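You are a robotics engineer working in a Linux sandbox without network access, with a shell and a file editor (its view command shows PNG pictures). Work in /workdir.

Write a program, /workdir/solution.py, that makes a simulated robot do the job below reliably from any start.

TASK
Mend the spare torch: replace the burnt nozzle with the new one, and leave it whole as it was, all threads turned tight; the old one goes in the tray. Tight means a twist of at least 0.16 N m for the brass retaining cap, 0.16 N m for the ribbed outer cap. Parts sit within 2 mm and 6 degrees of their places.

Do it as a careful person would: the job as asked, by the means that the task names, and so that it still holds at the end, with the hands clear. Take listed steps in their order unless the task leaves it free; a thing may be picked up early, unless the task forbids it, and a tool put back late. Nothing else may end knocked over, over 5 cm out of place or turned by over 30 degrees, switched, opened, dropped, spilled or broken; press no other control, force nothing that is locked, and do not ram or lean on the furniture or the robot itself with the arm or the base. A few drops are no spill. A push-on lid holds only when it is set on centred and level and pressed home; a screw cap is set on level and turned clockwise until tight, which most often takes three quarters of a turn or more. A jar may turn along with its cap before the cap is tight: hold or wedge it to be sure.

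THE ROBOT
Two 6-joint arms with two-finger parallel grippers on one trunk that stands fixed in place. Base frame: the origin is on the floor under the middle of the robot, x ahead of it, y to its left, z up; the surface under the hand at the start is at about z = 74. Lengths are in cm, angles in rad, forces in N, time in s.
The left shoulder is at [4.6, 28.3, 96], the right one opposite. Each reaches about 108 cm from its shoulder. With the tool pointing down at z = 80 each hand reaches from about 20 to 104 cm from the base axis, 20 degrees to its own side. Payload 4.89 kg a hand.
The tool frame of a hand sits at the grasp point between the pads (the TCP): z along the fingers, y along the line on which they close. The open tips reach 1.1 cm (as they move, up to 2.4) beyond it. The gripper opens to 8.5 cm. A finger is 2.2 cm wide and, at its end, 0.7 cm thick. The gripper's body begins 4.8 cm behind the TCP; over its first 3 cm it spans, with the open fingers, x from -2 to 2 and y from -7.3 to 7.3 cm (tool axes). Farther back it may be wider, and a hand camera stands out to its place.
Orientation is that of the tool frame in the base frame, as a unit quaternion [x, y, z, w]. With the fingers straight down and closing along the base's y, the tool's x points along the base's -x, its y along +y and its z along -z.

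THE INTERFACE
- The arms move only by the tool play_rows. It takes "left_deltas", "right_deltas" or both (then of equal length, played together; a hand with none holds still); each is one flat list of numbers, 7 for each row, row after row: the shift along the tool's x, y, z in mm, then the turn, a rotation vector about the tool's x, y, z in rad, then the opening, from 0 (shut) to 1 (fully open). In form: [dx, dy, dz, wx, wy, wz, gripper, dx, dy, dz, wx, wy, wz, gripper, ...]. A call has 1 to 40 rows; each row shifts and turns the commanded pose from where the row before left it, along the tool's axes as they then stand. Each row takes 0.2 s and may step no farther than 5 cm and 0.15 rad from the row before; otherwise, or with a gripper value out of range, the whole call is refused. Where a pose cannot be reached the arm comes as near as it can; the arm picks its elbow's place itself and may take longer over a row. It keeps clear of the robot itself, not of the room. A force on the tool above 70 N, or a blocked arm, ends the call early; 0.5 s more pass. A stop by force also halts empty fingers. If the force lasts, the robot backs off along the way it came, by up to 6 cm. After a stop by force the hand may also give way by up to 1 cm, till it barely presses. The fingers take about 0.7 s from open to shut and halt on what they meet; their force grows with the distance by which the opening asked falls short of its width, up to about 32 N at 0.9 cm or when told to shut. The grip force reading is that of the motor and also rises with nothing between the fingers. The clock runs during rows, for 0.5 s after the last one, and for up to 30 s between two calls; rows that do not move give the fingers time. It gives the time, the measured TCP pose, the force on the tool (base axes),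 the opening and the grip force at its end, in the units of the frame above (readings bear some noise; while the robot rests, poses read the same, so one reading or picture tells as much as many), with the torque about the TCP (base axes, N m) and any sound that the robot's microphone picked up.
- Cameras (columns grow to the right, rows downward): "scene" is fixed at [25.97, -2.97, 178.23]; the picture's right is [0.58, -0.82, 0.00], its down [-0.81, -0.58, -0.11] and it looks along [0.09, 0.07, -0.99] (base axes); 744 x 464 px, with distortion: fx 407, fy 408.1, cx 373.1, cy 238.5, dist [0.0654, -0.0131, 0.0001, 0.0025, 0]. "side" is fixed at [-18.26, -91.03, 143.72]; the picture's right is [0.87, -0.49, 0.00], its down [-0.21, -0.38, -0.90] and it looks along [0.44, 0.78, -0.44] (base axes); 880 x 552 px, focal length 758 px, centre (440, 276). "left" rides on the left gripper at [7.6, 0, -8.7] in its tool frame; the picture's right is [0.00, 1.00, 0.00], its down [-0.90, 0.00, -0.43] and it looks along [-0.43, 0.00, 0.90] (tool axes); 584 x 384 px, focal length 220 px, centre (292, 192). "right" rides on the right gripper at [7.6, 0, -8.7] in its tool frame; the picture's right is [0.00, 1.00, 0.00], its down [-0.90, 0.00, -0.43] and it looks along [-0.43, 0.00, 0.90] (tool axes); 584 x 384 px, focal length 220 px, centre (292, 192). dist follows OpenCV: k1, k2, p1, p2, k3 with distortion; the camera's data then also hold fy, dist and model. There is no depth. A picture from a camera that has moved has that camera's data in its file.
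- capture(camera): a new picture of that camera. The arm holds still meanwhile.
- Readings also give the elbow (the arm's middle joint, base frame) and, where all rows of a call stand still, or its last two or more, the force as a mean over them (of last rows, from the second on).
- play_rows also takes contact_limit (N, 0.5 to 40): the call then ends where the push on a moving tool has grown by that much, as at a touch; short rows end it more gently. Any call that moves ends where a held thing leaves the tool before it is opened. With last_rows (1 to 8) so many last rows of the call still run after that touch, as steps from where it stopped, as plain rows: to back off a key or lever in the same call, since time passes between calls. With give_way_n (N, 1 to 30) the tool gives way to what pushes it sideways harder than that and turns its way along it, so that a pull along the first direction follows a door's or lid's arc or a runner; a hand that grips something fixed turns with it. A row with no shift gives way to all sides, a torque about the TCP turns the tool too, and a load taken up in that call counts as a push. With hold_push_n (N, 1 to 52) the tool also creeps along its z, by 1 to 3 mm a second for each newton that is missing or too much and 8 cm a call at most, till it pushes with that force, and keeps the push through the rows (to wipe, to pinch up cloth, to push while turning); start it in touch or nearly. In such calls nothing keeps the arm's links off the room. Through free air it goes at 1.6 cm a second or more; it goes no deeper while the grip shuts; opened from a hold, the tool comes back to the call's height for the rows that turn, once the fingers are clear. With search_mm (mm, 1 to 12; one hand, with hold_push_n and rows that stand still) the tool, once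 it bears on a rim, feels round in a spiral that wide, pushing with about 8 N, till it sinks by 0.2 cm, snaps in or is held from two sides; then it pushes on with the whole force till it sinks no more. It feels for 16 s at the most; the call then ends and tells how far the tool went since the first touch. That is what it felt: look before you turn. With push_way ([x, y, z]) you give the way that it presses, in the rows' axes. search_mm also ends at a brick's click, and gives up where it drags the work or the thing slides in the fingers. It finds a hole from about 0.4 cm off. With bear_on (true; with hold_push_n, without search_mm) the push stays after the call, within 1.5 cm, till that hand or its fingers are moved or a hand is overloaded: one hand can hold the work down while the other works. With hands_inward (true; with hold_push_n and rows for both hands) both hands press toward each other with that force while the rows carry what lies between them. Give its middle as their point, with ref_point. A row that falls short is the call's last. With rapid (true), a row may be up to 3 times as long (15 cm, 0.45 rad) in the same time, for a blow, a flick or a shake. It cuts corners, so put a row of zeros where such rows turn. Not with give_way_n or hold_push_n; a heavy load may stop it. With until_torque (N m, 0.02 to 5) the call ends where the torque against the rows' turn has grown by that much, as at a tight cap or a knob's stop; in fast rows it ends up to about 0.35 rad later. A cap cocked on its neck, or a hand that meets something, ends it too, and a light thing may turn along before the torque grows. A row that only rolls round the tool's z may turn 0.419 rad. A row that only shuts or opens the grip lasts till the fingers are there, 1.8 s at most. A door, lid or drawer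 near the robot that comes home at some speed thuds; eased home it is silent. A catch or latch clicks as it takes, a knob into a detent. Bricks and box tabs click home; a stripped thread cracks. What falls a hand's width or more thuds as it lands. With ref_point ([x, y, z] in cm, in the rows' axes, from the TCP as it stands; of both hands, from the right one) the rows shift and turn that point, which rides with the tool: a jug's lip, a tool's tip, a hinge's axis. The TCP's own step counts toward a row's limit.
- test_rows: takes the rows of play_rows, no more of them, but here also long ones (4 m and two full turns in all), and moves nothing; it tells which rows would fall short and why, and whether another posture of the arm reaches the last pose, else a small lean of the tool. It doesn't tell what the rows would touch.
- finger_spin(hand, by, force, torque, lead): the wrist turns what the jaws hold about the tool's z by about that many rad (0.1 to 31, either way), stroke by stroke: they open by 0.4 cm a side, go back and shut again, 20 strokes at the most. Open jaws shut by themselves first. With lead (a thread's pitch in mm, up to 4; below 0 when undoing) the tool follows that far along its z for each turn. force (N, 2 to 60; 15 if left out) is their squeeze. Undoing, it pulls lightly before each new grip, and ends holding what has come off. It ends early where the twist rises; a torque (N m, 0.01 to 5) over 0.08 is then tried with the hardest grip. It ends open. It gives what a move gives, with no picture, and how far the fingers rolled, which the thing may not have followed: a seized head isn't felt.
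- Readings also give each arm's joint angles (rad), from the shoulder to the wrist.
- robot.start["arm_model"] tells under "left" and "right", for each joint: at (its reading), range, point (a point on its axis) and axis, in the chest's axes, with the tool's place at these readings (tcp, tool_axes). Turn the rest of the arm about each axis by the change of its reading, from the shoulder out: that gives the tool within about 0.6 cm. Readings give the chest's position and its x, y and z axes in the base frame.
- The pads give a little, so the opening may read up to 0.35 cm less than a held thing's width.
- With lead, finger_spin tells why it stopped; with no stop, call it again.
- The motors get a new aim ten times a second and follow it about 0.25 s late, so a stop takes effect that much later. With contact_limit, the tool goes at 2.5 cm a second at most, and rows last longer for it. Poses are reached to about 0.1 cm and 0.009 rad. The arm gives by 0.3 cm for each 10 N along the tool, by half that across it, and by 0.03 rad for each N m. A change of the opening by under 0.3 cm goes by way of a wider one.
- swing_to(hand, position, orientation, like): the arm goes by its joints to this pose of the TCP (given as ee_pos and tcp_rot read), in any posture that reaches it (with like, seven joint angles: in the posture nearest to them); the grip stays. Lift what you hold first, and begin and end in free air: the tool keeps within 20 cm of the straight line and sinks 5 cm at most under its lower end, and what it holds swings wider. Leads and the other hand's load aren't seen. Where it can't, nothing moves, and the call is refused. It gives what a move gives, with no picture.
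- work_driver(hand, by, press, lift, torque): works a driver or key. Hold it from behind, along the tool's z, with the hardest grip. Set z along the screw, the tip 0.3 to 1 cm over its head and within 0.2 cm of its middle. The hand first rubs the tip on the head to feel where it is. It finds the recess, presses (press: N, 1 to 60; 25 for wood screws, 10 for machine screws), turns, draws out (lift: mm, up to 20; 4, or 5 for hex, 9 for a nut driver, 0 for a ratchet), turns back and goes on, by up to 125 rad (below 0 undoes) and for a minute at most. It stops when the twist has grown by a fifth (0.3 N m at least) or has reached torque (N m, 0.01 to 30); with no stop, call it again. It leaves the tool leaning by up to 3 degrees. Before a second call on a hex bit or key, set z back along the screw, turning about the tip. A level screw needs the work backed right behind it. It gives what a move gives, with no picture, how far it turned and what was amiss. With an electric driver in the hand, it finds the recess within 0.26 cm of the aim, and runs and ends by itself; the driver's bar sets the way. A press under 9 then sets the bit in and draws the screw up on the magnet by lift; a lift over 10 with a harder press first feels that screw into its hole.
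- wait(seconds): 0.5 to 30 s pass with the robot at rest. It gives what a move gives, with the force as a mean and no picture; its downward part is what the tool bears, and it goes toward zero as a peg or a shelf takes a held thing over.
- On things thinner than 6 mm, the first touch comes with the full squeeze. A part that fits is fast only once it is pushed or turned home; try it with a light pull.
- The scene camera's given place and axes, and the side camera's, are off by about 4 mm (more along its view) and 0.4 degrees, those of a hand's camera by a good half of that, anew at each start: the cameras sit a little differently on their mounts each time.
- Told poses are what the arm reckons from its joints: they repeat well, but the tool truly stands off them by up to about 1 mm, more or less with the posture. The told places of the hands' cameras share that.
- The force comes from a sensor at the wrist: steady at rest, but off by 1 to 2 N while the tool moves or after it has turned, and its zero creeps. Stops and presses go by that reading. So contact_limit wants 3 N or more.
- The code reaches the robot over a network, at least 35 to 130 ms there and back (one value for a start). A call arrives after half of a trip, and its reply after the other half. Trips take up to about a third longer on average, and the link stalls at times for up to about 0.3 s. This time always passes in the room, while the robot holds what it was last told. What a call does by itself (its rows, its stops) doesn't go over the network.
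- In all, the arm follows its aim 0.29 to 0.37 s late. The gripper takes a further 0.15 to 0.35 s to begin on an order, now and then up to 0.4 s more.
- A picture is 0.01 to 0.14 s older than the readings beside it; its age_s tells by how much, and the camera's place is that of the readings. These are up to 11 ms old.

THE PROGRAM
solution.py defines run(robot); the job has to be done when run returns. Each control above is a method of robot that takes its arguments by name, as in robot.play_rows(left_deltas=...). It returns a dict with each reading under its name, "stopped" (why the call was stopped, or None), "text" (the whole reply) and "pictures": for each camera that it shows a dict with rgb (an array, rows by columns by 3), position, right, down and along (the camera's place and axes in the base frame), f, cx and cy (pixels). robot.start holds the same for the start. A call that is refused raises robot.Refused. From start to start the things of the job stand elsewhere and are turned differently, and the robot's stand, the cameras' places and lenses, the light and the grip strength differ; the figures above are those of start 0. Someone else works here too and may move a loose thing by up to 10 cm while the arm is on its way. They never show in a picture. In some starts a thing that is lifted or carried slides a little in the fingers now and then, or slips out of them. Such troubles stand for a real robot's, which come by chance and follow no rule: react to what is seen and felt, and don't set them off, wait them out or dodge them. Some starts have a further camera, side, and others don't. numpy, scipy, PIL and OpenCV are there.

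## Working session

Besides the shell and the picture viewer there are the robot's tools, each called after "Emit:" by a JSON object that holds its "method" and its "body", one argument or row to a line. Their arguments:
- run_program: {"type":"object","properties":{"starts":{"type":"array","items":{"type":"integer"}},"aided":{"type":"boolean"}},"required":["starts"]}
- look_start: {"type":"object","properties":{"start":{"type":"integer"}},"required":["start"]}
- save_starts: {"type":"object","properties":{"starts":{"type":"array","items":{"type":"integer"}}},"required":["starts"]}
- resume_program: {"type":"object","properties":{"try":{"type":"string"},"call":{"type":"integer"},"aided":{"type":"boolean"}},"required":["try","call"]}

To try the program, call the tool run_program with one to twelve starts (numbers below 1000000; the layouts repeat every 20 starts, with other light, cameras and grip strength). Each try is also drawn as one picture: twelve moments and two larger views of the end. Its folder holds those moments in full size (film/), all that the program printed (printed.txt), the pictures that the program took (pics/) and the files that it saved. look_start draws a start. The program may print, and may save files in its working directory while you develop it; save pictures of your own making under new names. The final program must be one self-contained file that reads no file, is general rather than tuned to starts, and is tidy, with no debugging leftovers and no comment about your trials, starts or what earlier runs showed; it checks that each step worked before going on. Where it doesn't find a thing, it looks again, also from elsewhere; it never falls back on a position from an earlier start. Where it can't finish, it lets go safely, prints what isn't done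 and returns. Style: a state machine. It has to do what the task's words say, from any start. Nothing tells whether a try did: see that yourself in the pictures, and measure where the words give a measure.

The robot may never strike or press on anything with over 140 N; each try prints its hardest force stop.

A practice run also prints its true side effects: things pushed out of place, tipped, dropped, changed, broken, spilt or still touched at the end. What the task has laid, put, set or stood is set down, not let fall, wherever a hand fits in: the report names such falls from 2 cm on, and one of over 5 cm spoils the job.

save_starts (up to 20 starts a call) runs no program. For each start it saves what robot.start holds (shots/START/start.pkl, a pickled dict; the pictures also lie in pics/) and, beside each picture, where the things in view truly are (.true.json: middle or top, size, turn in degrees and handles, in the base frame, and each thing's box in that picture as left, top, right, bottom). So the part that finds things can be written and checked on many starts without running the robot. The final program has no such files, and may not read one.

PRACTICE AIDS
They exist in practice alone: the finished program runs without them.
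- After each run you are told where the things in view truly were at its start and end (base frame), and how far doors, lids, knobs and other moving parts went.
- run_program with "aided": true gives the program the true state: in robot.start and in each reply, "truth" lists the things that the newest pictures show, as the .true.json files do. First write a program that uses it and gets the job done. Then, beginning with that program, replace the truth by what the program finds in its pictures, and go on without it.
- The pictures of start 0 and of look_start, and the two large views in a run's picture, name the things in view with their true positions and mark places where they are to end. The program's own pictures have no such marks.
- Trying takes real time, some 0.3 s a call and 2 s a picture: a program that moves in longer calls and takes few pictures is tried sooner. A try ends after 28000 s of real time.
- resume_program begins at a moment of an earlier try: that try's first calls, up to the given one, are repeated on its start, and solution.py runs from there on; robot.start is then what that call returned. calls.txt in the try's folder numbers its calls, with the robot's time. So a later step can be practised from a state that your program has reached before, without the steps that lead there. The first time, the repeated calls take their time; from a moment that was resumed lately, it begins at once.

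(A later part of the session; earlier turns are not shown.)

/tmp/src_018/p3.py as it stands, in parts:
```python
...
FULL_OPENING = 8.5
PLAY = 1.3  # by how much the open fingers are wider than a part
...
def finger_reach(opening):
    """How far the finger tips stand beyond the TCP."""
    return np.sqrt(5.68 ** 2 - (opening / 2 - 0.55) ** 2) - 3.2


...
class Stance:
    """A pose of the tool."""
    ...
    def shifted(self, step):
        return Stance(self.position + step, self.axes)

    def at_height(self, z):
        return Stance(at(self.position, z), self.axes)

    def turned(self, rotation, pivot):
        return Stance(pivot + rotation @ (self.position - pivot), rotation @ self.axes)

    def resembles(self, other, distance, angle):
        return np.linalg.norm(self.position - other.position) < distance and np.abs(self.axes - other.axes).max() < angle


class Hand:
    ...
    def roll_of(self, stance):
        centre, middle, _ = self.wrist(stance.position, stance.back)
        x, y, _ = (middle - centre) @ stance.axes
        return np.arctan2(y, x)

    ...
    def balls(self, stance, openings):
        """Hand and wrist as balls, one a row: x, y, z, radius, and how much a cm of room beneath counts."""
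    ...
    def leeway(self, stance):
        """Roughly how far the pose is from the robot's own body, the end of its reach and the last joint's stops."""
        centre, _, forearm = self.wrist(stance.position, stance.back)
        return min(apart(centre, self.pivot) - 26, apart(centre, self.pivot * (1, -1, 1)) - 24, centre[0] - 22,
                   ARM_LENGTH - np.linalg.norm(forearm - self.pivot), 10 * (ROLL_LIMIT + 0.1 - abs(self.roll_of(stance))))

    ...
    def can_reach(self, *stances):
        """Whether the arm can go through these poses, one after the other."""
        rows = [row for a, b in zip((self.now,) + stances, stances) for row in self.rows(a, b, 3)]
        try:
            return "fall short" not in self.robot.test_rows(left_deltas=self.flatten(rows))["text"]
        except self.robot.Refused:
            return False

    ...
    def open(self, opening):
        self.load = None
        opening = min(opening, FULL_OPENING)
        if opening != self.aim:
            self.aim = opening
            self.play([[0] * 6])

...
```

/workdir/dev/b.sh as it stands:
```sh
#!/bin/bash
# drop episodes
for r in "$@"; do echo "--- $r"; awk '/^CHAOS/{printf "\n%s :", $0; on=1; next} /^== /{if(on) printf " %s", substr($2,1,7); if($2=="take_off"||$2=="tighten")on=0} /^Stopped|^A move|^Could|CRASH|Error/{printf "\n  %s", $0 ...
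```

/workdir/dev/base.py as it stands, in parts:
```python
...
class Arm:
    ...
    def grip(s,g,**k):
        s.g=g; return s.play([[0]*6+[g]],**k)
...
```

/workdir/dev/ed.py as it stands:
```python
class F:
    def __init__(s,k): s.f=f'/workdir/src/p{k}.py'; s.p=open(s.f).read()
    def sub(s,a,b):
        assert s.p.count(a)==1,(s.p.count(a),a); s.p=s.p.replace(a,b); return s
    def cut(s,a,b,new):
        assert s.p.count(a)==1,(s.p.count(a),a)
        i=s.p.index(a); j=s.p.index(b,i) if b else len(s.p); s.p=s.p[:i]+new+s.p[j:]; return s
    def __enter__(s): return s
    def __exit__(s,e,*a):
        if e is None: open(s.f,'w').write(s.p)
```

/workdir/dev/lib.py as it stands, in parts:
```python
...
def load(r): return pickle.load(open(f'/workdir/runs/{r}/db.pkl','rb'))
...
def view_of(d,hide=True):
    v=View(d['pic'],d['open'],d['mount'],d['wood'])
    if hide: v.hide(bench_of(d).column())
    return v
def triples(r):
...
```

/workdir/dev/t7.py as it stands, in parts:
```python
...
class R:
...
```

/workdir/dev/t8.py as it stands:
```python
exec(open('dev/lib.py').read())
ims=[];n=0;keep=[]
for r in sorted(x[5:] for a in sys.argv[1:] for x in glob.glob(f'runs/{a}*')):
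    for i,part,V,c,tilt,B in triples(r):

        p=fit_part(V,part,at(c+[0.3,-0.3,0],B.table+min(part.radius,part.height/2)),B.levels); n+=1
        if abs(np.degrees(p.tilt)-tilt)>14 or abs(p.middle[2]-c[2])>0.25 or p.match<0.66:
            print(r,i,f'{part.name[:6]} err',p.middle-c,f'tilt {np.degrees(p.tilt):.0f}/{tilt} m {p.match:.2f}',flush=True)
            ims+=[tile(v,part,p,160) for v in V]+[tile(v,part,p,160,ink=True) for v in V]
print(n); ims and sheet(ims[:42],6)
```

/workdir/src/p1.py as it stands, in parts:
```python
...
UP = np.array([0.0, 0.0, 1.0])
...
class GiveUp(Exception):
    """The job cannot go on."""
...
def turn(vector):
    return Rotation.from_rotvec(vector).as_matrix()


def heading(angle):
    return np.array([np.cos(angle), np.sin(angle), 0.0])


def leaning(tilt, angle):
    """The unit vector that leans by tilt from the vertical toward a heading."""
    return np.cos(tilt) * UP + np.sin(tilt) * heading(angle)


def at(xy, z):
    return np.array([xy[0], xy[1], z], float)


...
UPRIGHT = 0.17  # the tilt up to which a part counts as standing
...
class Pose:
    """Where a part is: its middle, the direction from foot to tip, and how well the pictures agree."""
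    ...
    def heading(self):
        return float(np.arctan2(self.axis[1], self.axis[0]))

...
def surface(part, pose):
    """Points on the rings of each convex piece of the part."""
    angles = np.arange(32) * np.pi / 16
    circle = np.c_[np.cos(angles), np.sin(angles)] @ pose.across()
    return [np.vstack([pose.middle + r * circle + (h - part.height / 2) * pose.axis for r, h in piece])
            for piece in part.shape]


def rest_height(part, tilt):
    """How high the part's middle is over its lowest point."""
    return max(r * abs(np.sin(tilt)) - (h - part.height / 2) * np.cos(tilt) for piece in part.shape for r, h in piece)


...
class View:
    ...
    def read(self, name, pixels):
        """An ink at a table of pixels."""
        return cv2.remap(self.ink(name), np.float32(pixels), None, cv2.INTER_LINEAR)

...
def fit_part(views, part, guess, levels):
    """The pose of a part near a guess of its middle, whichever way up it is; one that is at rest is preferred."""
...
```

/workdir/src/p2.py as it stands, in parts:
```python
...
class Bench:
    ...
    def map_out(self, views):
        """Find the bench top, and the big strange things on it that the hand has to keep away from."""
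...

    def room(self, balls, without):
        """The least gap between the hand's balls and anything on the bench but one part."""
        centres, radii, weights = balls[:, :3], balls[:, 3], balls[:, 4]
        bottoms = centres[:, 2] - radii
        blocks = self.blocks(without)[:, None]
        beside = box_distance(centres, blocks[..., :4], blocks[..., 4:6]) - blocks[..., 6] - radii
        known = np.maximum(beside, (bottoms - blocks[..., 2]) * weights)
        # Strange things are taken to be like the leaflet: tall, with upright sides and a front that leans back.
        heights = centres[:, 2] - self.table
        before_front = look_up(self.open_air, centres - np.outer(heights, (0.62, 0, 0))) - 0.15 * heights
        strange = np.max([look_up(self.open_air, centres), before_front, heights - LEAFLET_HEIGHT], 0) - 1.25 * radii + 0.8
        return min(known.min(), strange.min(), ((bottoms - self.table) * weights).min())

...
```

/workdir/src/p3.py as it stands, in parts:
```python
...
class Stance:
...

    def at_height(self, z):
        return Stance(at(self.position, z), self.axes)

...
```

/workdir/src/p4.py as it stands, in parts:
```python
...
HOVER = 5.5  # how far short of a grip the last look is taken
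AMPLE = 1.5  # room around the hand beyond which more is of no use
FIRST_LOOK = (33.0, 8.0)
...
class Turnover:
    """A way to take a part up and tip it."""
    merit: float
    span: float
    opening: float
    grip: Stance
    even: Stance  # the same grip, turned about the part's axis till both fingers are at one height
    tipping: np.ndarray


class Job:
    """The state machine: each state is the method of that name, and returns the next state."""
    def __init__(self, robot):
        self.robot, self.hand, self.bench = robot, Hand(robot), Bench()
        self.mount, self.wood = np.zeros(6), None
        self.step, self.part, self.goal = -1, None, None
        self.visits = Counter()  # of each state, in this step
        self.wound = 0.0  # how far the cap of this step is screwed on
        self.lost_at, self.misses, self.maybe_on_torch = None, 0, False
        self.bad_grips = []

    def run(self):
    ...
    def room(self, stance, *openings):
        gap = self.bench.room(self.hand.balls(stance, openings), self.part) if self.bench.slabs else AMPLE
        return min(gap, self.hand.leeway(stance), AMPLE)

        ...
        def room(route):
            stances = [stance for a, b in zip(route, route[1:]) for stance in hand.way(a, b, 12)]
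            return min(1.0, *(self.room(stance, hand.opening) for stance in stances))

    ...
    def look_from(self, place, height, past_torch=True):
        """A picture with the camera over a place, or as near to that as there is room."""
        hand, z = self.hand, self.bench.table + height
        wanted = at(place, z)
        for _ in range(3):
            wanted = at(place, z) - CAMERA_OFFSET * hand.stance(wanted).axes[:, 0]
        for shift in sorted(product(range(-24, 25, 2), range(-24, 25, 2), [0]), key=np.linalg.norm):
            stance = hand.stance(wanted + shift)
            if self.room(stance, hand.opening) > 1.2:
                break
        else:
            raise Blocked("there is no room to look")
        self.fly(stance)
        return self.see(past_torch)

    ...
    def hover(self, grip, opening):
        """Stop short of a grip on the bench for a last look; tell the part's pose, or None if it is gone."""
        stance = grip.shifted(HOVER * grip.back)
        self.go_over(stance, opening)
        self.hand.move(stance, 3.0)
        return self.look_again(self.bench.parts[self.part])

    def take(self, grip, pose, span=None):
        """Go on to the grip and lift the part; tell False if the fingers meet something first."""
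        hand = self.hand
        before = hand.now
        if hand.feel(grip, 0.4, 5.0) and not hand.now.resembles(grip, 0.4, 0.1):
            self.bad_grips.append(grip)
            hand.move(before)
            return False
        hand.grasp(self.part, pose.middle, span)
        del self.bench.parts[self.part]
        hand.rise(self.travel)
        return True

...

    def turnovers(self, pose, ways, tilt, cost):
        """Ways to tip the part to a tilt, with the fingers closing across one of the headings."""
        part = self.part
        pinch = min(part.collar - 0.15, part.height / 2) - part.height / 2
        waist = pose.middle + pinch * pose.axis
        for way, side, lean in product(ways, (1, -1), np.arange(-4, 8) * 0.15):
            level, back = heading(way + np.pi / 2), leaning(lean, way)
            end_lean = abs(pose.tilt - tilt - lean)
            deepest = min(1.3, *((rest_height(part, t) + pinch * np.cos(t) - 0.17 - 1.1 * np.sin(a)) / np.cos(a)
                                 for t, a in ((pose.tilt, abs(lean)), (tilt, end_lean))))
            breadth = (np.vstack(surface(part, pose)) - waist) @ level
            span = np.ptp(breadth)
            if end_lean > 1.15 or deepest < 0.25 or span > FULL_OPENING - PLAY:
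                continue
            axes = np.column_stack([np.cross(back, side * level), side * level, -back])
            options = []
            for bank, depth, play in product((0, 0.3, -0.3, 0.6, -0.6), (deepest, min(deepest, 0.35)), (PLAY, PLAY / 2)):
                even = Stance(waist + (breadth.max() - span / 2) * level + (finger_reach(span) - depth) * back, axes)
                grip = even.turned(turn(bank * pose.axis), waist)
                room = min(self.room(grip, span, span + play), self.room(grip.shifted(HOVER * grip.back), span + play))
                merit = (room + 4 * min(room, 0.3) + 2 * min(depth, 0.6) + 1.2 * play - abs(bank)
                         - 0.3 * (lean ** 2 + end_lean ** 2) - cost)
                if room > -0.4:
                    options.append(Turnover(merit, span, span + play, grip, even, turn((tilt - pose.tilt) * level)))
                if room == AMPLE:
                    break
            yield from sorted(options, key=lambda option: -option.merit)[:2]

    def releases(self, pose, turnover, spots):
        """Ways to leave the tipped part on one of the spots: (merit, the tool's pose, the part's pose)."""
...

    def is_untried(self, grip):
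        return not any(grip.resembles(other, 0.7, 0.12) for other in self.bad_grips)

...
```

```bash
cd /workdir; dev/b.sh $(ls runs | grep ^020) | cut -c1-170; grep -h "moved torch leaflet\|moved spare" runs/020*/printed.txt | sed 's/ \+/ /g'
```

```text
--- 020_start100
outer from [-1.0 -15.4] -> [-28.9 -70.9 -43.1] tilt 84 call 81 : find probe_t find find find
 Stopped: the outer is not to be seen.
--- 020_start102
outer from [2.6 12.6] -> [14.8 2.0 2.7] tilt 98 call 81 : find stand_u find take_of
shield from [-0.9 -0.6] -> [-0.1 -0.2 12.9] tilt 0 call 138 : probe_t take_of
burnt from [1.8 9.9] -> [14.0 6.5 1.6] tilt 0 call 226 : find pick_up put_in_ find find pick_up
new from [-0.4 2.8] -> [-4.1 12.8 1.] tilt 110 call 288 : find stand_u find pick_up put_on settle find pick_up
brass from [-0.0 -13.0] -> [-11.3 -6.2 2.] tilt 90 call 376 : find
 A move failed: the arm falls short find
 A move failed: the arm falls short find
 A move failed: the arm falls short find
 A move failed: the arm falls short find
 A move failed: the arm falls short find
 A move failed: the arm falls short find
 A move failed: the arm falls short find
 A move failed: the arm falls short
 Stopped: no headway in RECOVER.
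--- 020_start105
outer from [1.6 -12.6] -> [-3.3 -21.4 3.6] tilt 180 call 82 : find stand_u find stand_u find stand_u find take_of
shield from [0.3 -0.1] -> [0.9 -0.2 13.] tilt 29 call 188 : probe_t take_of
brass from [-1.6 -6.1] -> [-7.2 -12.1 2.] tilt 90 call 264 : find stand_u find take_of
new from [4.0 12.4] -> [-13.1 13.2 1.] tilt 110 call 355 : find stand_u find pick_up put_on settle find pick_up
 SLIP brass retaining: find stand_u find pick_up put_on tighten
shield from [2.3 -13.4] -> [3.3 -13.8 1.1] tilt 0 call 550 : find pick_up put_on settle find pick_up put_on tighten
--- 020_start107
outer from [0.4 -0.0] -> [0.0 0.0 10.3] tilt 0 call 81 : probe_t take_of
shield from [-3.6 -15.1] -> [-7.9 -6.0 1.2] tilt 129 call 136 : find stand_u find stand_u find stand_u find stand_u find stand_u find stand_u find stand_u find stand_u fi
 Stopped: no headway in STAND_UP.
--- 020_start108
outer from [2.1 -9.0] -> [-5.0 -12.1 2.6] tilt 90 call 81 : find stand_u find take_of
brass from [1.3 -11.7] -> [4.8 -10.0 2.2] tilt 0 call 174 : find take_of
brass from [4.4 2.7] -> [12.9 0.1 2.] tilt 90 call 271 : find stand_u find pick_up
 SLIP brass retaining: find pick_up put_on tighten
 SLIP shield: find pick_up
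 SLIP shield: find stand_u
 SLIP shield: find stand_u find pick_up put_on settle find pick_up
outer from [-7.4 -8.9] -> [-7.2 -11.1 3.2] tilt 0 call 549 : find pick_up put_on tighten
--- 020_start110
outer from [0.7 -12.2] -> [9.2 -6.6 2.6] tilt 90 call 81 : find stand_u find take_of
brass from [-0.1 -0.2] -> [0.0 0.0 10.6] tilt 0 call 175 : probe_t take_of
burnt from [2.5 -11.4] -> [17.4 -25.3 1.] tilt 110 call 241 : find stand_u find pick_up put_in_ find find pick_up
new from [0.6 0.1] -> [0.4 0.3 12.5] tilt 16 call 330 : probe_t take_of
brass from [0.9 9.5] -> [5.9 14.4 2.] tilt 103 call 419 : find stand_u find pick_up put_on tighten
shield from [1.0 -4.7] -> [-0.3 -4.9 3.6] tilt 0 call 528 : find pick_up stand_u find pick_up put_on settle find pick_up
outer from [-1.6 -3.0] -> [-10.2 3.2 2.6] tilt 90 call 616 : find stand_u find pick_up put_on tighten
--- 020_start112
brass from [1.4 13.4] -> [3.9 14.2 2.] tilt 90 call 140 : find stand_u find stand_u find take_of
burnt from [-2.3 9.2] -> [-6.1 -3.2 1.] tilt 110 call 223 : find stand_u
 SLIP burnt: put_asi find stand_u find pick_up find find pick_up put_in_ find find pick_up
new from [-0.1 3.4] -> [6.0 3.8 1.] tilt 110 call 364 : find stand_u
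 SLIP new: put_asi find stand_u find pick_up put_on settle find pick_up put_on tighten
shield from [-1.5 15.9] -> [2.7 15.7 1.1] tilt 0 call 533 : find pick_up put_on settle find pick_up
outer from [-0.4 5.2] -> [6.5 15.8 2.6] tilt 90 call 596 : find stand_u find pick_up put_on tighten
--- 020_start113
shield from [1.1 -3.7] -> [-1.3 -12.9 1.2] tilt 129 call 102 : find stand_u find stand_u find take_of
brass from [0.1 -0.1] -> [-0.0 0.1 10.6] tilt 0 call 200 : probe_t take_of
burnt from [-0.1 0.2] -> [-0.0 0.0 11.8] tilt 0 call 252 : probe_t take_of
new from [4.2 6.6] -> [23.4 14.9 1.] tilt 110 call 315 : find stand_u find pick_up put_on settle find pick_up put_on tighten
outer from [-6.0 7.4] -> [0.2 19.4 3.7] tilt 180 call 503 : find stand_u find stand_u find pick_up put_on tighten
--- 020_start115
 SLIP ribbed outer: probe_t take_of
outer from [-1.9 -10.3] -> [-11.3 0.0 2.6] tilt 90 call 124 : find stand_u find take_of
shield from [-0.3 -0.4] -> [16.8 -24.0 1.1] tilt 0 call 181 : probe_t find take_of
brass from [3. 5.2] -> [3.9 13.5 2.5] tilt 103 call 240 : find stand_u find stand_u find take_of
 SLIP burnt: probe_t take_of
burnt from [3.5 11.4] -> [-1.3 10.1 1.] tilt 110 call 350 : find stand_u find pick_up put_in_ find find pick_up put_on settle find pick_up put_on tighten
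outer from [-0.2 0.0] -> [-0.1 -0.1 10.3] tilt 0 call 581 : probe_t take_of
--- 020_start117
brass from [0.1 0.1] -> [-0. 0.0 10.6] tilt 0 call 139 : probe_t take_of
burnt from [-4.2 -9.9] -> [-6.9 25.8 1.] tilt 110 call 191 : find stand_u find stand_u
 SLIP burnt: find stand_u find pick_up
 SLIP burnt: find pick_up put_in_ find find pick_up
new from [-4.4 -7.8] -> [-14.9 -6.2 1.] tilt 110 call 359 : find stand_u find pick_up put_on settle find pick_up put_on tighten
shield from [-3.5 -0.9] -> [-4.4 -4.7 -72.3] tilt 90 call 501 : find probe_t find find find
 Stopped: the shield is not to be seen.
--- 020_start118
outer from [-2.5 -15.3] -> [29.3 -42.6 2.5] tilt 90 call 81 : find probe_t find find find
 Stopped: the outer is not to be seen.
--- 020_start119
outer from [4.4 8.4] -> [21.2 30.7 2.6] tilt 90 call 82 : find stand_u find take_of
burnt from [1.3 -9.8] -> [8. -13.9 1.] tilt 110 call 197 : find stand_u find stand_u find pick_up put_in_ find find pick_up
 SLIP new: find pick_up put_on settle find pick_up
brass from [4.9 1.5] -> [7.6 -2.9 1.9] tilt 90 call 369 : find stand_u find pick_up find find pick_up put_on tighten
outer from [-0.1 -0.] -> [-0.1 -0.0 10.3] tilt 0 call 538 : probe_t take_of
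 !! moved torch leaflet [58.1, -18.4, 87.3] -> [59.0, -18.6, 87.3] tilt 0
```

```bash
cd /workdir && grep -m1 -B8 "A move failed" runs/020_start102/printed.txt | sed 's/ \+/ /g' | cut -c1-130; echo; grep "fit_part torch\|plan_turn\|!! moved\|test row\|   test " runs/020_start107/printed.txt | sed 's/ \+/ /g' | cut -c1-170 | head -30; echo; grep -B9 "moved torch leaflet" runs/020_start119/printed.txt | sed 's/ \+/ /g' | cut -c1-170
```

```text
 find_slab peg board n=4 [37.17 13.42 74.42 -0.04] 0.95
 .388 t576.5 n7 p[25.43 -8.81 91.89] b[ 0.01 -0. ] q7 0.00 op 8.53 F[ 0.3 -0.6 0.5] Mz -0.01 part [ 26.8 -11.1 76. ] t90 
 .389 pic 78
 .390 t578.3 n5 p[ 38.93 -10.29 92.02] b[-0.01 0. ] q7 -0.00 op 8.53 F[-0.6 -0.3 -0.2] Mz -0.02 part [ 26.8 -11.1 76. ] t90 
 .391 pic 79
 .392 t580.0 n6 p[ 24.81 -21.52 91.96] b[-0. -0.] q7 0.00 op 8.53 F[ 0.4 -0.5 -0.6] Mz -0.01 part [ 26.8 -11.1 76. ] t90 [('left h
 .393 t580.9 n2 p[ 24.91 -21.54 91.97] b[-0. -0.] q7 0.00 op 8.53 F[ 0.5 -1.3 -0.3] Mz 0.0 part [ 26.8 -11.1 76. ] t90 [('left han
 .394 t581.8 n2 p[ 24.91 -21.55 91.98] b[-0. -0.] q7 0.00 op 8.53 F[ 0.2 -1.1 -0.7] Mz 0.0 part [ 26.8 -11.1 76. ] t90 [('left han
A move failed: the arm falls short

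 fit_part torch shield: [36.01 31. 75.09] tilt 132 head -108 match 0.62 | true [38. 0. 86.9] t0
 !! moved ribbed outer cap [38.3, -0.1, 93.6] -> [38.0, 0.0, 84.3] tilt 0
 !! moved torch shield [34.7, -15.7, 92.7] -> [28.2, -4.0, 75.2] tilt 129
 !! moved torch shield [28.2, -4.0, 75.2] -> [30.8, -5.1, 75.2] tilt 129
 !! moved torch shield [30.8, -5.1, 75.2] -> [30.0, -6.1, 75.2] tilt 129
 !! moved torch shield [30.0, -6.1, 75.2] -> [30.9, -4.9, 75.2] tilt 129
 fit_part torch shield: [30.69 -4.98 75.09] tilt 132 head 175 match 0.92 | true [30.9 -4.9 75.2] t129
 plan_turnover merit 1.6 span 3.3/4.6 lean [-0. -0.] room 0.65 -> [ 35.2 -11.6] tilt 132 head -95 lean [-0. -0.]
 !! moved torch shield [35.2, -11.5, 75.2] -> [35.6, -11.6, 75.2] tilt 129
 !! moved torch shield [35.6, -11.6, 75.2] -> [36.5, -12.8, 75.2] tilt 129
 fit_part torch shield: [ 36.42 -12.9 75.09] tilt 132 head 180 match 0.93 | true [ 36.5 -12.9 75.2] t129
 plan_turnover merit 1.8 span 3.2/4.5 lean [-0. -0.] room 1.50 -> [ 33.6 -11.6] tilt 132 head -60 lean [-0. -0.]
 fit_part torch shield: [ 33.4 -11.58 75.09] tilt 132 head -56 match 0.93 | true [ 33.5 -11.6 75.2] t129
 plan_turnover merit 2.5 span 3.3/4.6 lean [-0. -0.] room 1.50 -> [ 33.6 -11.6] tilt 132 head -56 lean [-0. -0.]
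 fit_part torch shield: [ 33.49 -11.62 75.09] tilt 132 head -56 match 0.93 | true [ 33.6 -11.6 75.2] t129
 plan_turnover merit 2.5 span 3.3/4.6 lean [-0. -0.] room 1.50 -> [ 33.6 -11.6] tilt 132 head -56 lean [-0. -0.]
 fit_part torch shield: [ 33.48 -11.57 75.09] tilt 132 head -56 match 0.93 | true [ 33.5 -11.6 75.2] t129
 plan_turnover merit 2.5 span 3.3/4.6 lean [-0. -0.] room 1.50 -> [ 33.6 -11.6] tilt 132 head -56 lean [-0. -0.]
 fit_part torch shield: [ 33.59 -11.62 75.09] tilt 132 head -55 match 0.94 | true [ 33.6 -11.6 75.2] t129
 plan_turnover merit 2.5 span 3.3/4.6 lean [-0. -0.] room 1.50 -> [ 33.6 -11.6] tilt 132 head -55 lean [-0. -0.]
 fit_part torch shield: [ 33.55 -11.56 75.09] tilt 132 head -55 match 0.93 | true [ 33.6 -11.5 75.2] t129
 plan_turnover merit 2.5 span 3.3/4.6 lean [-0. -0.] room 1.50 -> [ 33.6 -11.6] tilt 132 head -55 lean [-0. -0.]
 fit_part torch shield: [ 33.42 -11.58 75.09] tilt 132 head -55 match 0.93 | true [ 33.5 -11.6 75.2] t129
 plan_turnover merit 2.5 span 3.3/4.6 lean [-0. -0.] room 1.50 -> [ 33.6 -11.6] tilt 132 head -55 lean [-0. -0.]
 fit_part torch shield: [ 33.61 -11.64 75.09] tilt 132 head -54 match 0.94 | true [ 33.7 -11.6 75.2] t129

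 .360 t586.6 n5 p[59.05 29.3 81.98] b[ 0. -0.] q7 -0.00 op 5.33 F[-1.3 1.5 -0.2] Mz 0.0 part [58.9 29.2 76.2] t0 
 .361 pic 75
 look_again [59.13 29.22 76.2 ] tilt 0 head 0 match 0.93 shift [ 0.07 -0.05 0. ] | true [58.9 29.2 76.2] t0
 .362 t588.9 n7 {'con': 5.0} p[59.09 29.3 79.28] b[ 0. -0.] q7 0.01 op 5.33 F[-0.1 0.2 -0.2] Mz 0.0 part [58.9 29.2 76.2] t0 
 .363 t591.1 n7 {'con': 5.0} p[59.16 29.19 76.55] b[-0. 0.01] q7 -0.01 op 5.33 F[0.2 0.1 0.3] Mz 0.01 part [58.9 29.2 76.2] t0 
 .364 t593.1 n1 p[59.16 29.2 76.55] b[-0. 0.01] q7 -0.01 op 3.89 F[ 0.4 -0.2 -0.2] Mz 0.01 part [58.9 29.2 76.2] t0 
 .365 t595.5 n8 p[59.1 29.12 93.94] b[-0. 0.01] q7 -0.01 op 3.89 F[ 0.1 0.1 -2.1] Mz -0.01 part [58.9 29.1 93.6] t0 inhand [ 0.17 -0.02 -0.01] 
 .366 t598.7 n12 p[43.07 -8.43 93.77] b[-0.07 0.38] q7 -0.00 op 3.89 F[ 1.4 -1.4 -2.6] Mz -0.05 part [42.9 -8.4 93.4] t22 inhand [ 0.22 0.01 -0.04] 
 !! moved brass retaining cap [42.9, -8.4, 93.4] -> [47.4, -9.3, 76.2] tilt 116
 !! moved torch leaflet [58.1, -18.4, 87.3] -> [59.0, -18.6, 87.3] tilt 0
```

```bash
cd /workdir && grep -m1 -B1 "A move failed" runs/020_start102/printed.txt | sed 's/ \+/ /g' | cut -c120-520; grep -h "^      test" runs/0{16,17,19,20}*/printed.txt | sed 's/[0-9.]\+/N/g' | sort | uniq -c | sort -rn | head -5; cat dev/t7.py
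```

```text
[('left hand out of reach, approached as far as the arm can', 'row 1 (row 1: the arm would meet the other arm; short by 0.9 cm and 0.017 rad)')]

     11       test left hand would fall short: row N (row N: the arm would meet the robot's body; short by N cm and N rad; no clear posture reach
exec(open('dev/lib.py').read())
class R:
    Refused=KeyError; start=pickle.load(open('shots/0/start.pkl','rb'))
    def test_rows(s,**k): return {'text':''}
for a in sys.argv[1:]:
    r,k=(a.split(':')+['-1'])[:2]; DB=load(r); i,part,V,c,tilt,B=list(triples(r))[int(k)]
    B.map_out([view_of(dict(d,slabs=DB[16]['slabs'])) for d in DB[1:5]])
    J=Job(R()); J.bench=B; J.part=part; p=fit_part(V,part,c,B.table); t0=time.time()
    try: t,rel,end=J.plan_turnover(p); print(a,part.name[:6],p.middle,f'tilt {np.degrees(p.tilt):.0f}/{tilt} m{p.match:.2f}',f"merit {t.merit:.1f} span {t.span:.1f}/{t.opening:.1f} lean {t.grip.back[:2]} room {J.room(t.grip,t.span,t.opening):.2f} -> tilt {np.degrees(end.tilt):.0f} {time.time()-t0:.1f}s")
    except GiveUp as e: print(a,p.middle,np.degrees([p.tilt,p.heading]),e,time.time()-t0)
```

```bash
cd /workdir && sed -i 's/fit_part(V,part,c,B.table)/fit_part(V,part,c,B.levels)/' dev/t7.py && cat > /tmp/d.py <<'E'
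sys_argv=['020_start107']
exec(open('dev/t7.py').read().replace('sys.argv[1:]','sys_argv'))
spots=list(islice(B.spots(part,J.hand.pivot),5)); print(np.array(spots)[:,:2].tolist(), J.hand.pivot)
for tilt in (0,0.35,0.52):
    for t in sorted(J.turnovers(p,[p.heading],tilt,0),key=lambda t:-t.merit)[:4]:
        over=t.grip.shifted(HOVER*t.grip.back).at_height(J.travel)
        print(tilt,round(t.merit,2),t.grip.back,round(J.room(t.grip,t.span,t.opening),2),round(J.hand.leeway(t.grip),1),'over',round(J.room(over,t.opening),2),len(list(J.releases(p,t,spots))))
E
python /tmp/d.py; grep -c "^      test" runs/020_start107/printed.txt
```

```text
020_start107 torch  [ 33.61 -11.64  75.09] tilt 132/129 m0.94 merit 2.5 span 3.3/4.6 lean [-0. -0.] room 1.50 -> tilt 132 2.1s
[[48.80000000000003, 25.200000000001353], [41.60000000000003, 28.000000000001393], [34.00000000000002, -11.59999999999917], [54.40000000000004, 27.600000000001387], [46.80000000000003, 31.200000000001438]] [ 5.99 42.01 96.02]
0.35 4.07 [ 0.47 -0.63  0.62] 1.18 7.8 over 0.77 0
0.35 3.52 [ 0.47 -0.63  0.62] 0.37 7.9 over 0.87 0
0.52 4.9 [ 0.4  -0.55  0.73] 1.5 11.6 over 1.5 0
0.52 4.17 [ 0.47 -0.63  0.62] 1.18 7.8 over 0.77 0
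0.52 3.62 [ 0.47 -0.63  0.62] 0.37 7.9 over 0.87 0
0
```

```bash
cd /workdir && python - <<'E'
exec(open('dev/ed.py').read())
with F(2) as f:
    f.sub('''    def room(self, balls, without):''','''    def room_beneath(self, balls):
        return ((balls[:, 2] - balls[:, 3] - self.table) * balls[:, 4]).min()

    def room(self, balls, without):''')
    f.sub("((bottoms - self.table) * weights).min())","self.room_beneath(balls))")
with F(4) as f:
    f.sub("if self.room(stance, hand.opening) > 1.2:","if self.room(stance, hand.opening) > 1.2 and (hand.leeway(stance) > 10 or hand.can_reach(stance)):")
    f.sub("AMPLE = 1.5","RIGHTING = 0.52  # the tilt from which a part that is let go settles upright\nAMPLE = 1.5")
    f.cut("    def turnovers(self","    def is_untried",'''    def turnovers(self, pose, ways, tilt, cost=0.0, banks=(0, 0.3, -0.3, 0.6, -0.6)):
        """Ways to tip the part to a tilt, with the fingers closing across one of the headings."""
        bench, part = self.bench, self.part
        pinch = min(part.collar - 0.15, part.height / 2) - part.height / 2
        waist = pose.middle + pinch * pose.axis
        for way, side, lean in product(ways, (1, -1), np.arange(-4, 8) * 0.15):
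            level, back = heading(way + np.pi / 2), leaning(lean, way)
            end_lean = abs(pose.tilt - tilt - lean)
            deepest = min(1.3, *((rest_height(part, t) + pinch * np.cos(t) - 0.17 - 1.1 * np.sin(a)) / np.cos(a)
                                 for t, a in ((pose.tilt, abs(lean)), (tilt, end_lean))))
            breadth = (np.vstack(surface(part, pose)) - waist) @ level
            span = np.ptp(breadth)
            if end_lean > 1.15 or deepest < 0.25 or span > FULL_OPENING - PLAY:
                continue
            axes = np.column_stack([np.cross(back, side * level), side * level, -back])
            tipping, options = turn((tilt - pose.tilt) * level), []
            lowering = (bench.table + rest_height(part, tilt) - pose.middle[2]) * UP
            for bank, depth, play in product(banks, (deepest, min(deepest, 0.35)), (PLAY, PLAY / 2)):
                even = Stance(waist + (breadth.max() - span / 2) * level + (finger_reach(span) - depth) * back, axes)
                tipped = even.turned(tipping, pose.middle).shifted(lowering)
                if bench.room_beneath(self.hand.balls(tipped, [span])) < 0.6:
                    continue
                grip = even.turned(turn(bank * pose.axis), waist)
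                room = min(self.room(grip, span, span + play), self.room(grip.backed(HOVER), span + play))
                merit = (room + 4 * min(room, 0.3) + 2 * min(depth, 0.6) + 1.2 * play - abs(bank)
                         - 0.3 * (lean ** 2 + end_lean ** 2) - cost)
                if room > -0.4:
                    end = Pose(pose.middle + lowering, tipping @ pose.axis)
                    options.append(Turnover(merit, span, span + play, grip, tipped, end))
                if room == AMPLE:
                    break
            yield from sorted(options, key=lambda option: -option.merit)[:2]

    def releases(self, turnover, spots):
        """Ways to leave the tipped part on one of the spots: (merit, the tool's pose, the part's pose)."""
        middle = turnover.end.middle
        for (rank, spot), angle in product(enumerate(spots), np.arange(12) * np.pi / 6):
            end = Pose(at(spot, middle[2]), turn(angle * UP) @ turnover.end.axis)
            release = turnover.tipped.turned(turn(angle * UP), middle).shifted(end.middle - middle)
            merit = min(self.room(stance, turnover.span, turnover.span + PLAY)
                        for stance in (release, release.at_height(self.travel)))
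            if merit >= 0.6 and self.is_untried(release):
                if end.tilt > RIGHTING + 0.1:  # a second turnover will have to follow
                    merit += max((way.merit for way in self.turnovers(end, [end.heading], RIGHTING, banks=[0])), default=0)
                yield merit - 0.05 * rank - 0.02 * abs(self.hand.roll_of(release)), release, end

    def plan_turnover(self, pose):
        """The best way within reach to stand the part up, else to lay it down handier, else just to move it."""
        hand, part = self.hand, self.part
        spots = list(islice(self.bench.spots(part, hand.pivot), 5))
        any_way = pose.heading + np.arange(12) * np.pi / 6
        ways = any_way if np.sin(pose.tilt) < UPRIGHT else [pose.heading]
        aims = ((ways, 0, 0), (ways, 0.35, 0.25), (ways, RIGHTING, 0.7), (ways, part.lies, 3), (any_way, pose.tilt, 3.7))
        turnovers = sorted((way for aim in aims for way in self.turnovers(pose, *aim)), key=lambda way: -way.merit)
        for turnover in islice((way for way in turnovers if self.is_untried(way.grip)), 60):
            over = turnover.grip.backed(HOVER).at_height(self.travel)
            if self.room(over, turnover.opening) < 0.5:
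                continue
            if not hand.can_reach(over, turnover.grip):
                self.tried.append(turnover.grip)
                continue
            for _, release, end in sorted(self.releases(turnover, spots), key=lambda way: -way[0])[:9:3]:
                if hand.can_reach(over, release.at_height(self.travel), release):
                    self.tried.append(release)
                    return turnover, release, end
        raise GiveUp(f"there is no way to grip the {part.name}")

''')
    f.sub('''    def is_untried(self, grip):
        return not any(grip.resembles(other, 0.7, 0.12) for other in self.bad_grips)''','''    def is_untried(self, stance):
        return not any(stance.resembles(other, 0.7, 0.12) for other in self.tried)''')
    f.sub("        self.bad_grips = []\n","        self.tried = []  # poses of the tool that are not to be used again\n")
    f.sub("self.bad_grips.append(grip)","self.tried.append(grip)")
    f.sub('''    even: Stance  # the same grip, turned about the part's axis till both fingers are at one height
    tipping: np.ndarray
''','''    tipped: Stance  # the tool with the part tipped and resting on the bench, both fingers at one height
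    end: Pose
''')
with F(3) as f:
    f.sub('''    def at_height(self, z):''','''    def backed(self, distance):
        return self.shifted(distance * self.back)

    def at_height(self, z):''')
with F(4) as f:
    f.sub("grip.shifted(HOVER * grip.back)","grip.backed(HOVER)")
E
cat > dev/t9.py <<'E'
exec(open('dev/t7.py').read().split('for a in')[0])
for r in sorted(x[5:] for a in sys.argv[1:] for x in glob.glob(f'runs/{a}*')):
    DB=load(r); seen=set()
    for i,part,V,c,tilt,B in triples(r):
        key=(part.name,tuple(np.round(c/2)))
        if tilt<115 or key in seen: continue
        seen.add(key)
        B.map_out([view_of(dict(d,slabs=DB[16]['slabs'])) for d in DB[1:5]])
        J=Job(R()); J.bench=B; J.part=part; p=fit_part(V,part,c,B.levels); s=f'{r} {i} {part.name[:6]} {p.middle[:2]} {np.degrees(p.tilt):.0f}/{tilt}'
        for k in range(4):
            t0=time.time()
            try: t,rel,p=J.plan_turnover(p)
            except GiveUp: s+=' FAIL'; break
            s+=f' -> {np.degrees(p.tilt):.0f} (m{t.merit:.1f} {time.time()-t0:.1f}s)'
            if p.tilt<0.6: break
        print(s,flush=True)
E
python dev/t9.py 020 017; python dev/t8.py 020
```

```text
017_start15 87 torch  [40.3  -2.52] 132/129 -> 132 (m0.8 3.8s) -> 30 (m4.0 1.0s)
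020_start105 24 ribbed [ 40.63 -21.9 ] 25/180 -> 0 (m5.4 1.6s)
020_start105 28 ribbed [40.28 33.14] 180/180 -> 90 (m2.1 1.9s) -> 0 (m5.1 0.5s)
020_start107 29 torch  [30.69 -4.98] 132/129 -> 132 (m1.6 3.7s) -> 30 (m4.0 0.8s)
020_start107 33 torch  [ 36.42 -12.9 ] 132/129 -> 132 (m1.8 3.4s) -> 30 (m4.0 0.8s)
020_start107 37 torch  [ 33.4  -11.58] 132/129 -> 132 (m2.5 2.3s) -> 30 (m4.0 0.8s)
020_start108 94 torch  [56.14 28.45] 180/180 -> 132 (m2.4 2.1s) -> 30 (m4.0 0.8s)
020_start108 102 torch  [57.49 27.5 ] 132/129 -> 30 (m4.0 1.1s)
020_start113 27 torch  [ 36.78 -13.19] 132/129 -> 132 (m0.8 3.9s) -> 30 (m4.0 0.9s)
020_start113 31 torch  [52.54 26.35] 132/129 -> 30 (m4.0 0.9s)
020_start113 90 ribbed [38.45 19.43] 180/180 -> 90 (m2.1 2.1s) -> 20 (m5.0 0.6s)
020_start105 24 ribbed err [ 0.53 -0.43  0.84] tilt 26/180 m 0.80
157
```

```bash
cd /workdir && for r in runs/01[3-9]* runs/020*; do grep -B1 "burnt nozzle is not in" $r/printed.txt | grep "part \[\|CHAOS" | sed 's/ \+/ /g; s/.*\(p\[[^]]*\]\).*\(part \[[^]]*\] t[0-9]*\).*/\1 \2/' | grep -v CHAOS | sed "s|^|${r#runs/} |"; done; grep -h "moved spare\|moved swirl\|moved torch elec\|moved tray\|moved nozzle peg" runs/0{16,17,19,20}*/printed.txt | sed 's/ \+/ /g'; grep -n "find_slab torch" runs/020_start115/printed.txt | awk '{print $1,$5,$6,$7,$8,$9}' | awk 'NR%3==0' | tr '\n' ';'
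```

```text
015_start14 p[38.02 0.12 93.97] part [37.9 0. 85.8] t0
020_start112 p[35.95 6.91 93.66] part [37. 7.7 90.4] t101
020_start115 p[43.15 5.13 93.96] part [43.6 6.1 86.7] t46
020_start117 p[31.73 -0.14 89.57] part [33.3 -2.7 75. ] t110
020_start117 p[56.17 42.1 93.8 ] part [56.6 42.1 75.6] t0
 !! moved tray [34.6, -28.7, 75.4] -> [34.3, -29.1, 75.4] tilt 0
 !! moved tray [40.5, -25.3, 75.4] -> [40.6, -26.0, 75.4] tilt 0
 !! moved tray [40.6, -26.0, 75.4] -> [40.6, -26.3, 75.4] tilt 0
 !! moved nozzle peg board [42.0, 21.1, 75.0] -> [41.6, 21.4, 75.0] tilt 0
 !! moved nozzle peg board [41.6, 21.5, 75.0] -> [41.7, 21.8, 75.0] tilt 0
 !! moved nozzle peg board [41.7, 21.8, 75.0] -> [39.7, 21.2, 75.0] tilt 0
 !! moved tray [36.2, -21.0, 75.4] -> [32.9, -19.0, 75.4] tilt 0
 !! moved tray [32.9, -19.0, 75.4] -> [31.4, -18.4, 75.4] tilt 0
 !! moved tray [31.4, -18.4, 75.4] -> [30.8, -18.1, 75.4] tilt 0
 !! moved nozzle peg board [37.2, 16.6, 75.0] -> [37.5, 17.6, 75.0] tilt 0
 !! moved nozzle peg board [37.0, 12.9, 75.0] -> [37.0, 13.4, 75.0] tilt 0
 !! moved tray [36.2, -21.0, 75.4] -> [36.1, -21.3, 75.4] tilt 0
 !! moved nozzle peg board [42.0, 21.1, 75.0] -> [42.3, 21.4, 75.0] tilt 0
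 !! moved nozzle peg board [44.6, 14.3, 75.0] -> [44.3, 15.3, 75.0] tilt 0
 !! moved nozzle peg board [46.1, 33.3, 75.0] -> [46.5, 34.6, 75.0] tilt 0
 !! moved nozzle peg board [38.7, 22.4, 75.0] -> [39.1, 23.9, 75.0] tilt 0
20: [43.23 5.12 76.4 0. ];103: [43.13 5.06 76.35 0. ];169: [43.12 5.42 76.35 0. ];258: [43.15 4.74 76.35 -0. ];400: [43.15 5.07 76.35 0. ];464: [43.13 5.37 76.35 -0. ];700: [43.14 5.09 76.35 0. ];786: [43.24 5.09 76.35 0.05] 0.98;
```

```bash
cd /workdir && for r in runs/020*; do grep -B2 -A4 "moved nozzle peg" $r/printed.txt | grep -c CHAOS; done | tr '\n' ' '; cat > /tmp/d.py <<'E'
exec(open('dev/lib.py').read())
for r in sorted(x[5:] for a in sys.argv[1:] for x in glob.glob(f'runs/{a}*')):
    DB=load(r); E=[];T=[]
    for a,b in zip(DB[15:],DB[16:]):
        if a['tag'].split()[0] in ('take_off','put_on','probe_torch') or (a['tag'].startswith('measure') and not b['tag'].startswith('measure')):
            t=np.array(a['truth']['spare torch head']['centre'][:2]); E.append(b['slabs']['torch'][:2]-t);T.append(t)
    E=np.array(E); print(r,len(E),'first',E[0],'min',(E-E[0]).min(0),'max',(E-E[0]).max(0),'true range',np.ptp(T,axis=0))
E
python /tmp/d.py 019 020
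```

```text
0 0 0 0 0 0 0 1 0 0 0 0 019_start21 9 first [0.07 0.13] min [-0.   -0.03] max [0.04 0.03] true range [0. 0.]
019_start22 9 first [ 0.01 -0.1 ] min [ 0.   -0.01] max [0.04 0.02] true range [0. 0.]
019_start24 9 first [-0.11 -0.14] min [ 0.   -0.01] max [0.03 0.01] true range [0. 0.]
019_start4 13 first [ 0.02 -0.11] min [-0.02 -0.05] max [0.03 0.  ] true range [0. 0.]
020_start100 3 first [0.04 0.11] min [-0.02  0.  ] max [0.   0.02] true range [0. 0.]
020_start102 8 first [0.19 0.11] min [-0.01 -0.  ] max [0.03 0.02] true range [0. 0.]
020_start105 11 first [0.18 0.03] min [-0.02 -0.02] max [0.   0.02] true range [0. 0.]
020_start107 5 first [-0.09 -0.01] min [-0.   -0.04] max [0.02 0.  ] true range [0. 0.]
020_start108 9 first [-0.12  0.22] min [-0.01 -0.04] max [0.03 0.  ] true range [0. 0.]
020_start110 14 first [-0.12 -0.09] min [-0.02 -0.02] max [0.05 0.03] true range [0. 0.]
020_start112 9 first [-0.01  0.09] min [ 0. -0.] max [0.06 0.03] true range [0. 0.]
020_start113 13 first [ 0.03 -0.08] min [ 0.   -0.03] max [0.03 0.02] true range [0. 0.]
020_start115 18 first [0.13 0.07] min [-0.02 -0.02] max [0.02 0.04] true range [0.1 0. ]
020_start117 10 first [ 0.05 -0.07] min [-0.03 -0.01] max [0. 0.] true range [0. 0.]
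020_start118 3 first [ 0.06 -0.14] min [-0.03 -0.02] max [0.01 0.01] true range [0. 0.]
020_start119 12 first [0.12 0.09] min [-0.01 -0.02] max [0.01 0.01] true range [0. 0.]
```

```bash
cd /workdir && for s in 110 112 113; do n=$(grep -n "moved nozzle peg" runs/020_start$s/printed.txt | head -1 | cut -d: -f1); echo "## $s"; head -$n runs/020_start$s/printed.txt | grep "^==\|CHAOS\|moved nozzle peg" | tail -4 | sed 's/ \+/ /g' | cut -c1-120; done; python - <<'E'
import re,glob,numpy as np
# largest forces seen by state
from collections import defaultdict
M=defaultdict(list)
for r in glob.glob('/workdir/runs/020*')+glob.glob('/workdir/runs/019*'):
    st=''
    for l in open(r+'/printed.txt'):
        if l.startswith('=='): st=' '.join(l.split()[1:3])
        m=re.search(r'F\[([^\]]*)\] Mz (\S+)',l)
        if m: M[st].append((np.linalg.norm(np.array(m.group(1).split(),float)),abs(float(m.group(2))),r[-8:],l.split()[0]))
for k,v in M.items():
    a=max(v); b=max(v,key=lambda x:x[1])
    if a[0]>10: print(k,'F %.0f'%a[0],a[2:], 'Mz',b[1:])
E
```

```text
## 110
== settle [new nozzle] t=595.8 call 391
== find [brass retaining cap] t=605.4 call 399
== pick_up [brass retaining cap] t=613.9 call 406
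 !! moved nozzle peg board [44.6, 14.3, 75.0] -> [44.3, 15.3, 75.0] tilt 0
## 112
== take_off [torch shield] t=139.7 call 88
== put_aside [torch shield] t=157.7 call 100
== take_off [brass retaining cap] t=168.9 call 109
 !! moved nozzle peg board [46.1, 33.3, 75.0] -> [46.5, 34.6, 75.0] tilt 0
## 113
== settle [torch shield] t=753.2 call 475
== find [ribbed outer cap] t=764.0 call 483
== pick_up [ribbed outer cap] t=771.8 call 490
 !! moved nozzle peg board [38.7, 22.4, 75.0] -> [39.1, 23.9, 75.0] tilt 0
take_off [ribbed F 27 ('start112', '.67') Mz (0.37, 'start115', '.61')
find [ribbed F 13 ('_start22', '.363') Mz (0.22, 'start115', '.128')
stand_up [ribbed F 13 ('start112', '.617') Mz (0.78, 'start119', '.103')
take_off [brass F 26 ('start112', '.120') Mz (0.37, 'start115', '.223')
recover [brass F 12 ('start112', '.141') Mz (0.19, 'start115', '.241')
put_aside [brass F 10 ('_start21', '.164') Mz (0.12, '_start22', '.139')
take_off [burnt F 11 ('start112', '.213') Mz (0.17, 'start115', '.309')
find [burnt F 17 ('start112', '.695') Mz (0.2, 'start113', '.624')
stand_up [burnt F 20 ('start112', '.278') Mz (0.9, 'start115', '.379')
put_in_tray [burnt F 12 ('start112', '.329') Mz (0.09, 'start115', '.402')
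find [brass F 17 ('start112', '.144') Mz (0.24, 'start115', '.246')
stand_up [brass F 13 ('start112', '.160') Mz (0.32, 'start105', '.469')
tighten [brass F 26 ('start112', '.496') Mz (0.37, '9_start4', '.361')
find [torch F 18 ('_start22', '.282') Mz (0.18, '_start22', '.278')
pick_up [torch F 18 ('_start22', '.285') Mz (0.18, '_start22', '.285')
put_on [torch F 14 ('_start22', '.323') Mz (0.14, '_start22', '.322')
settle [torch F 17 ('_start22', '.352') Mz (0.19, '_start22', '.354')
pick_up [ribbed F 11 ('_start22', '.369') Mz (0.13, '_start22', '.369')
tighten [ribbed F 26 ('start112', '.671') Mz (0.32, 'start110', '.707')
put_aside [ribbed F 12 ('start112', '.83') Mz (0.16, 'start113', '.81')
stand_up [new F 18 ('start112', '.419') Mz (1.05, '_start21', '.268')
probe_torch [torch F 12 ('start105', '.199') Mz (0.13, 'start115', '.188')
```

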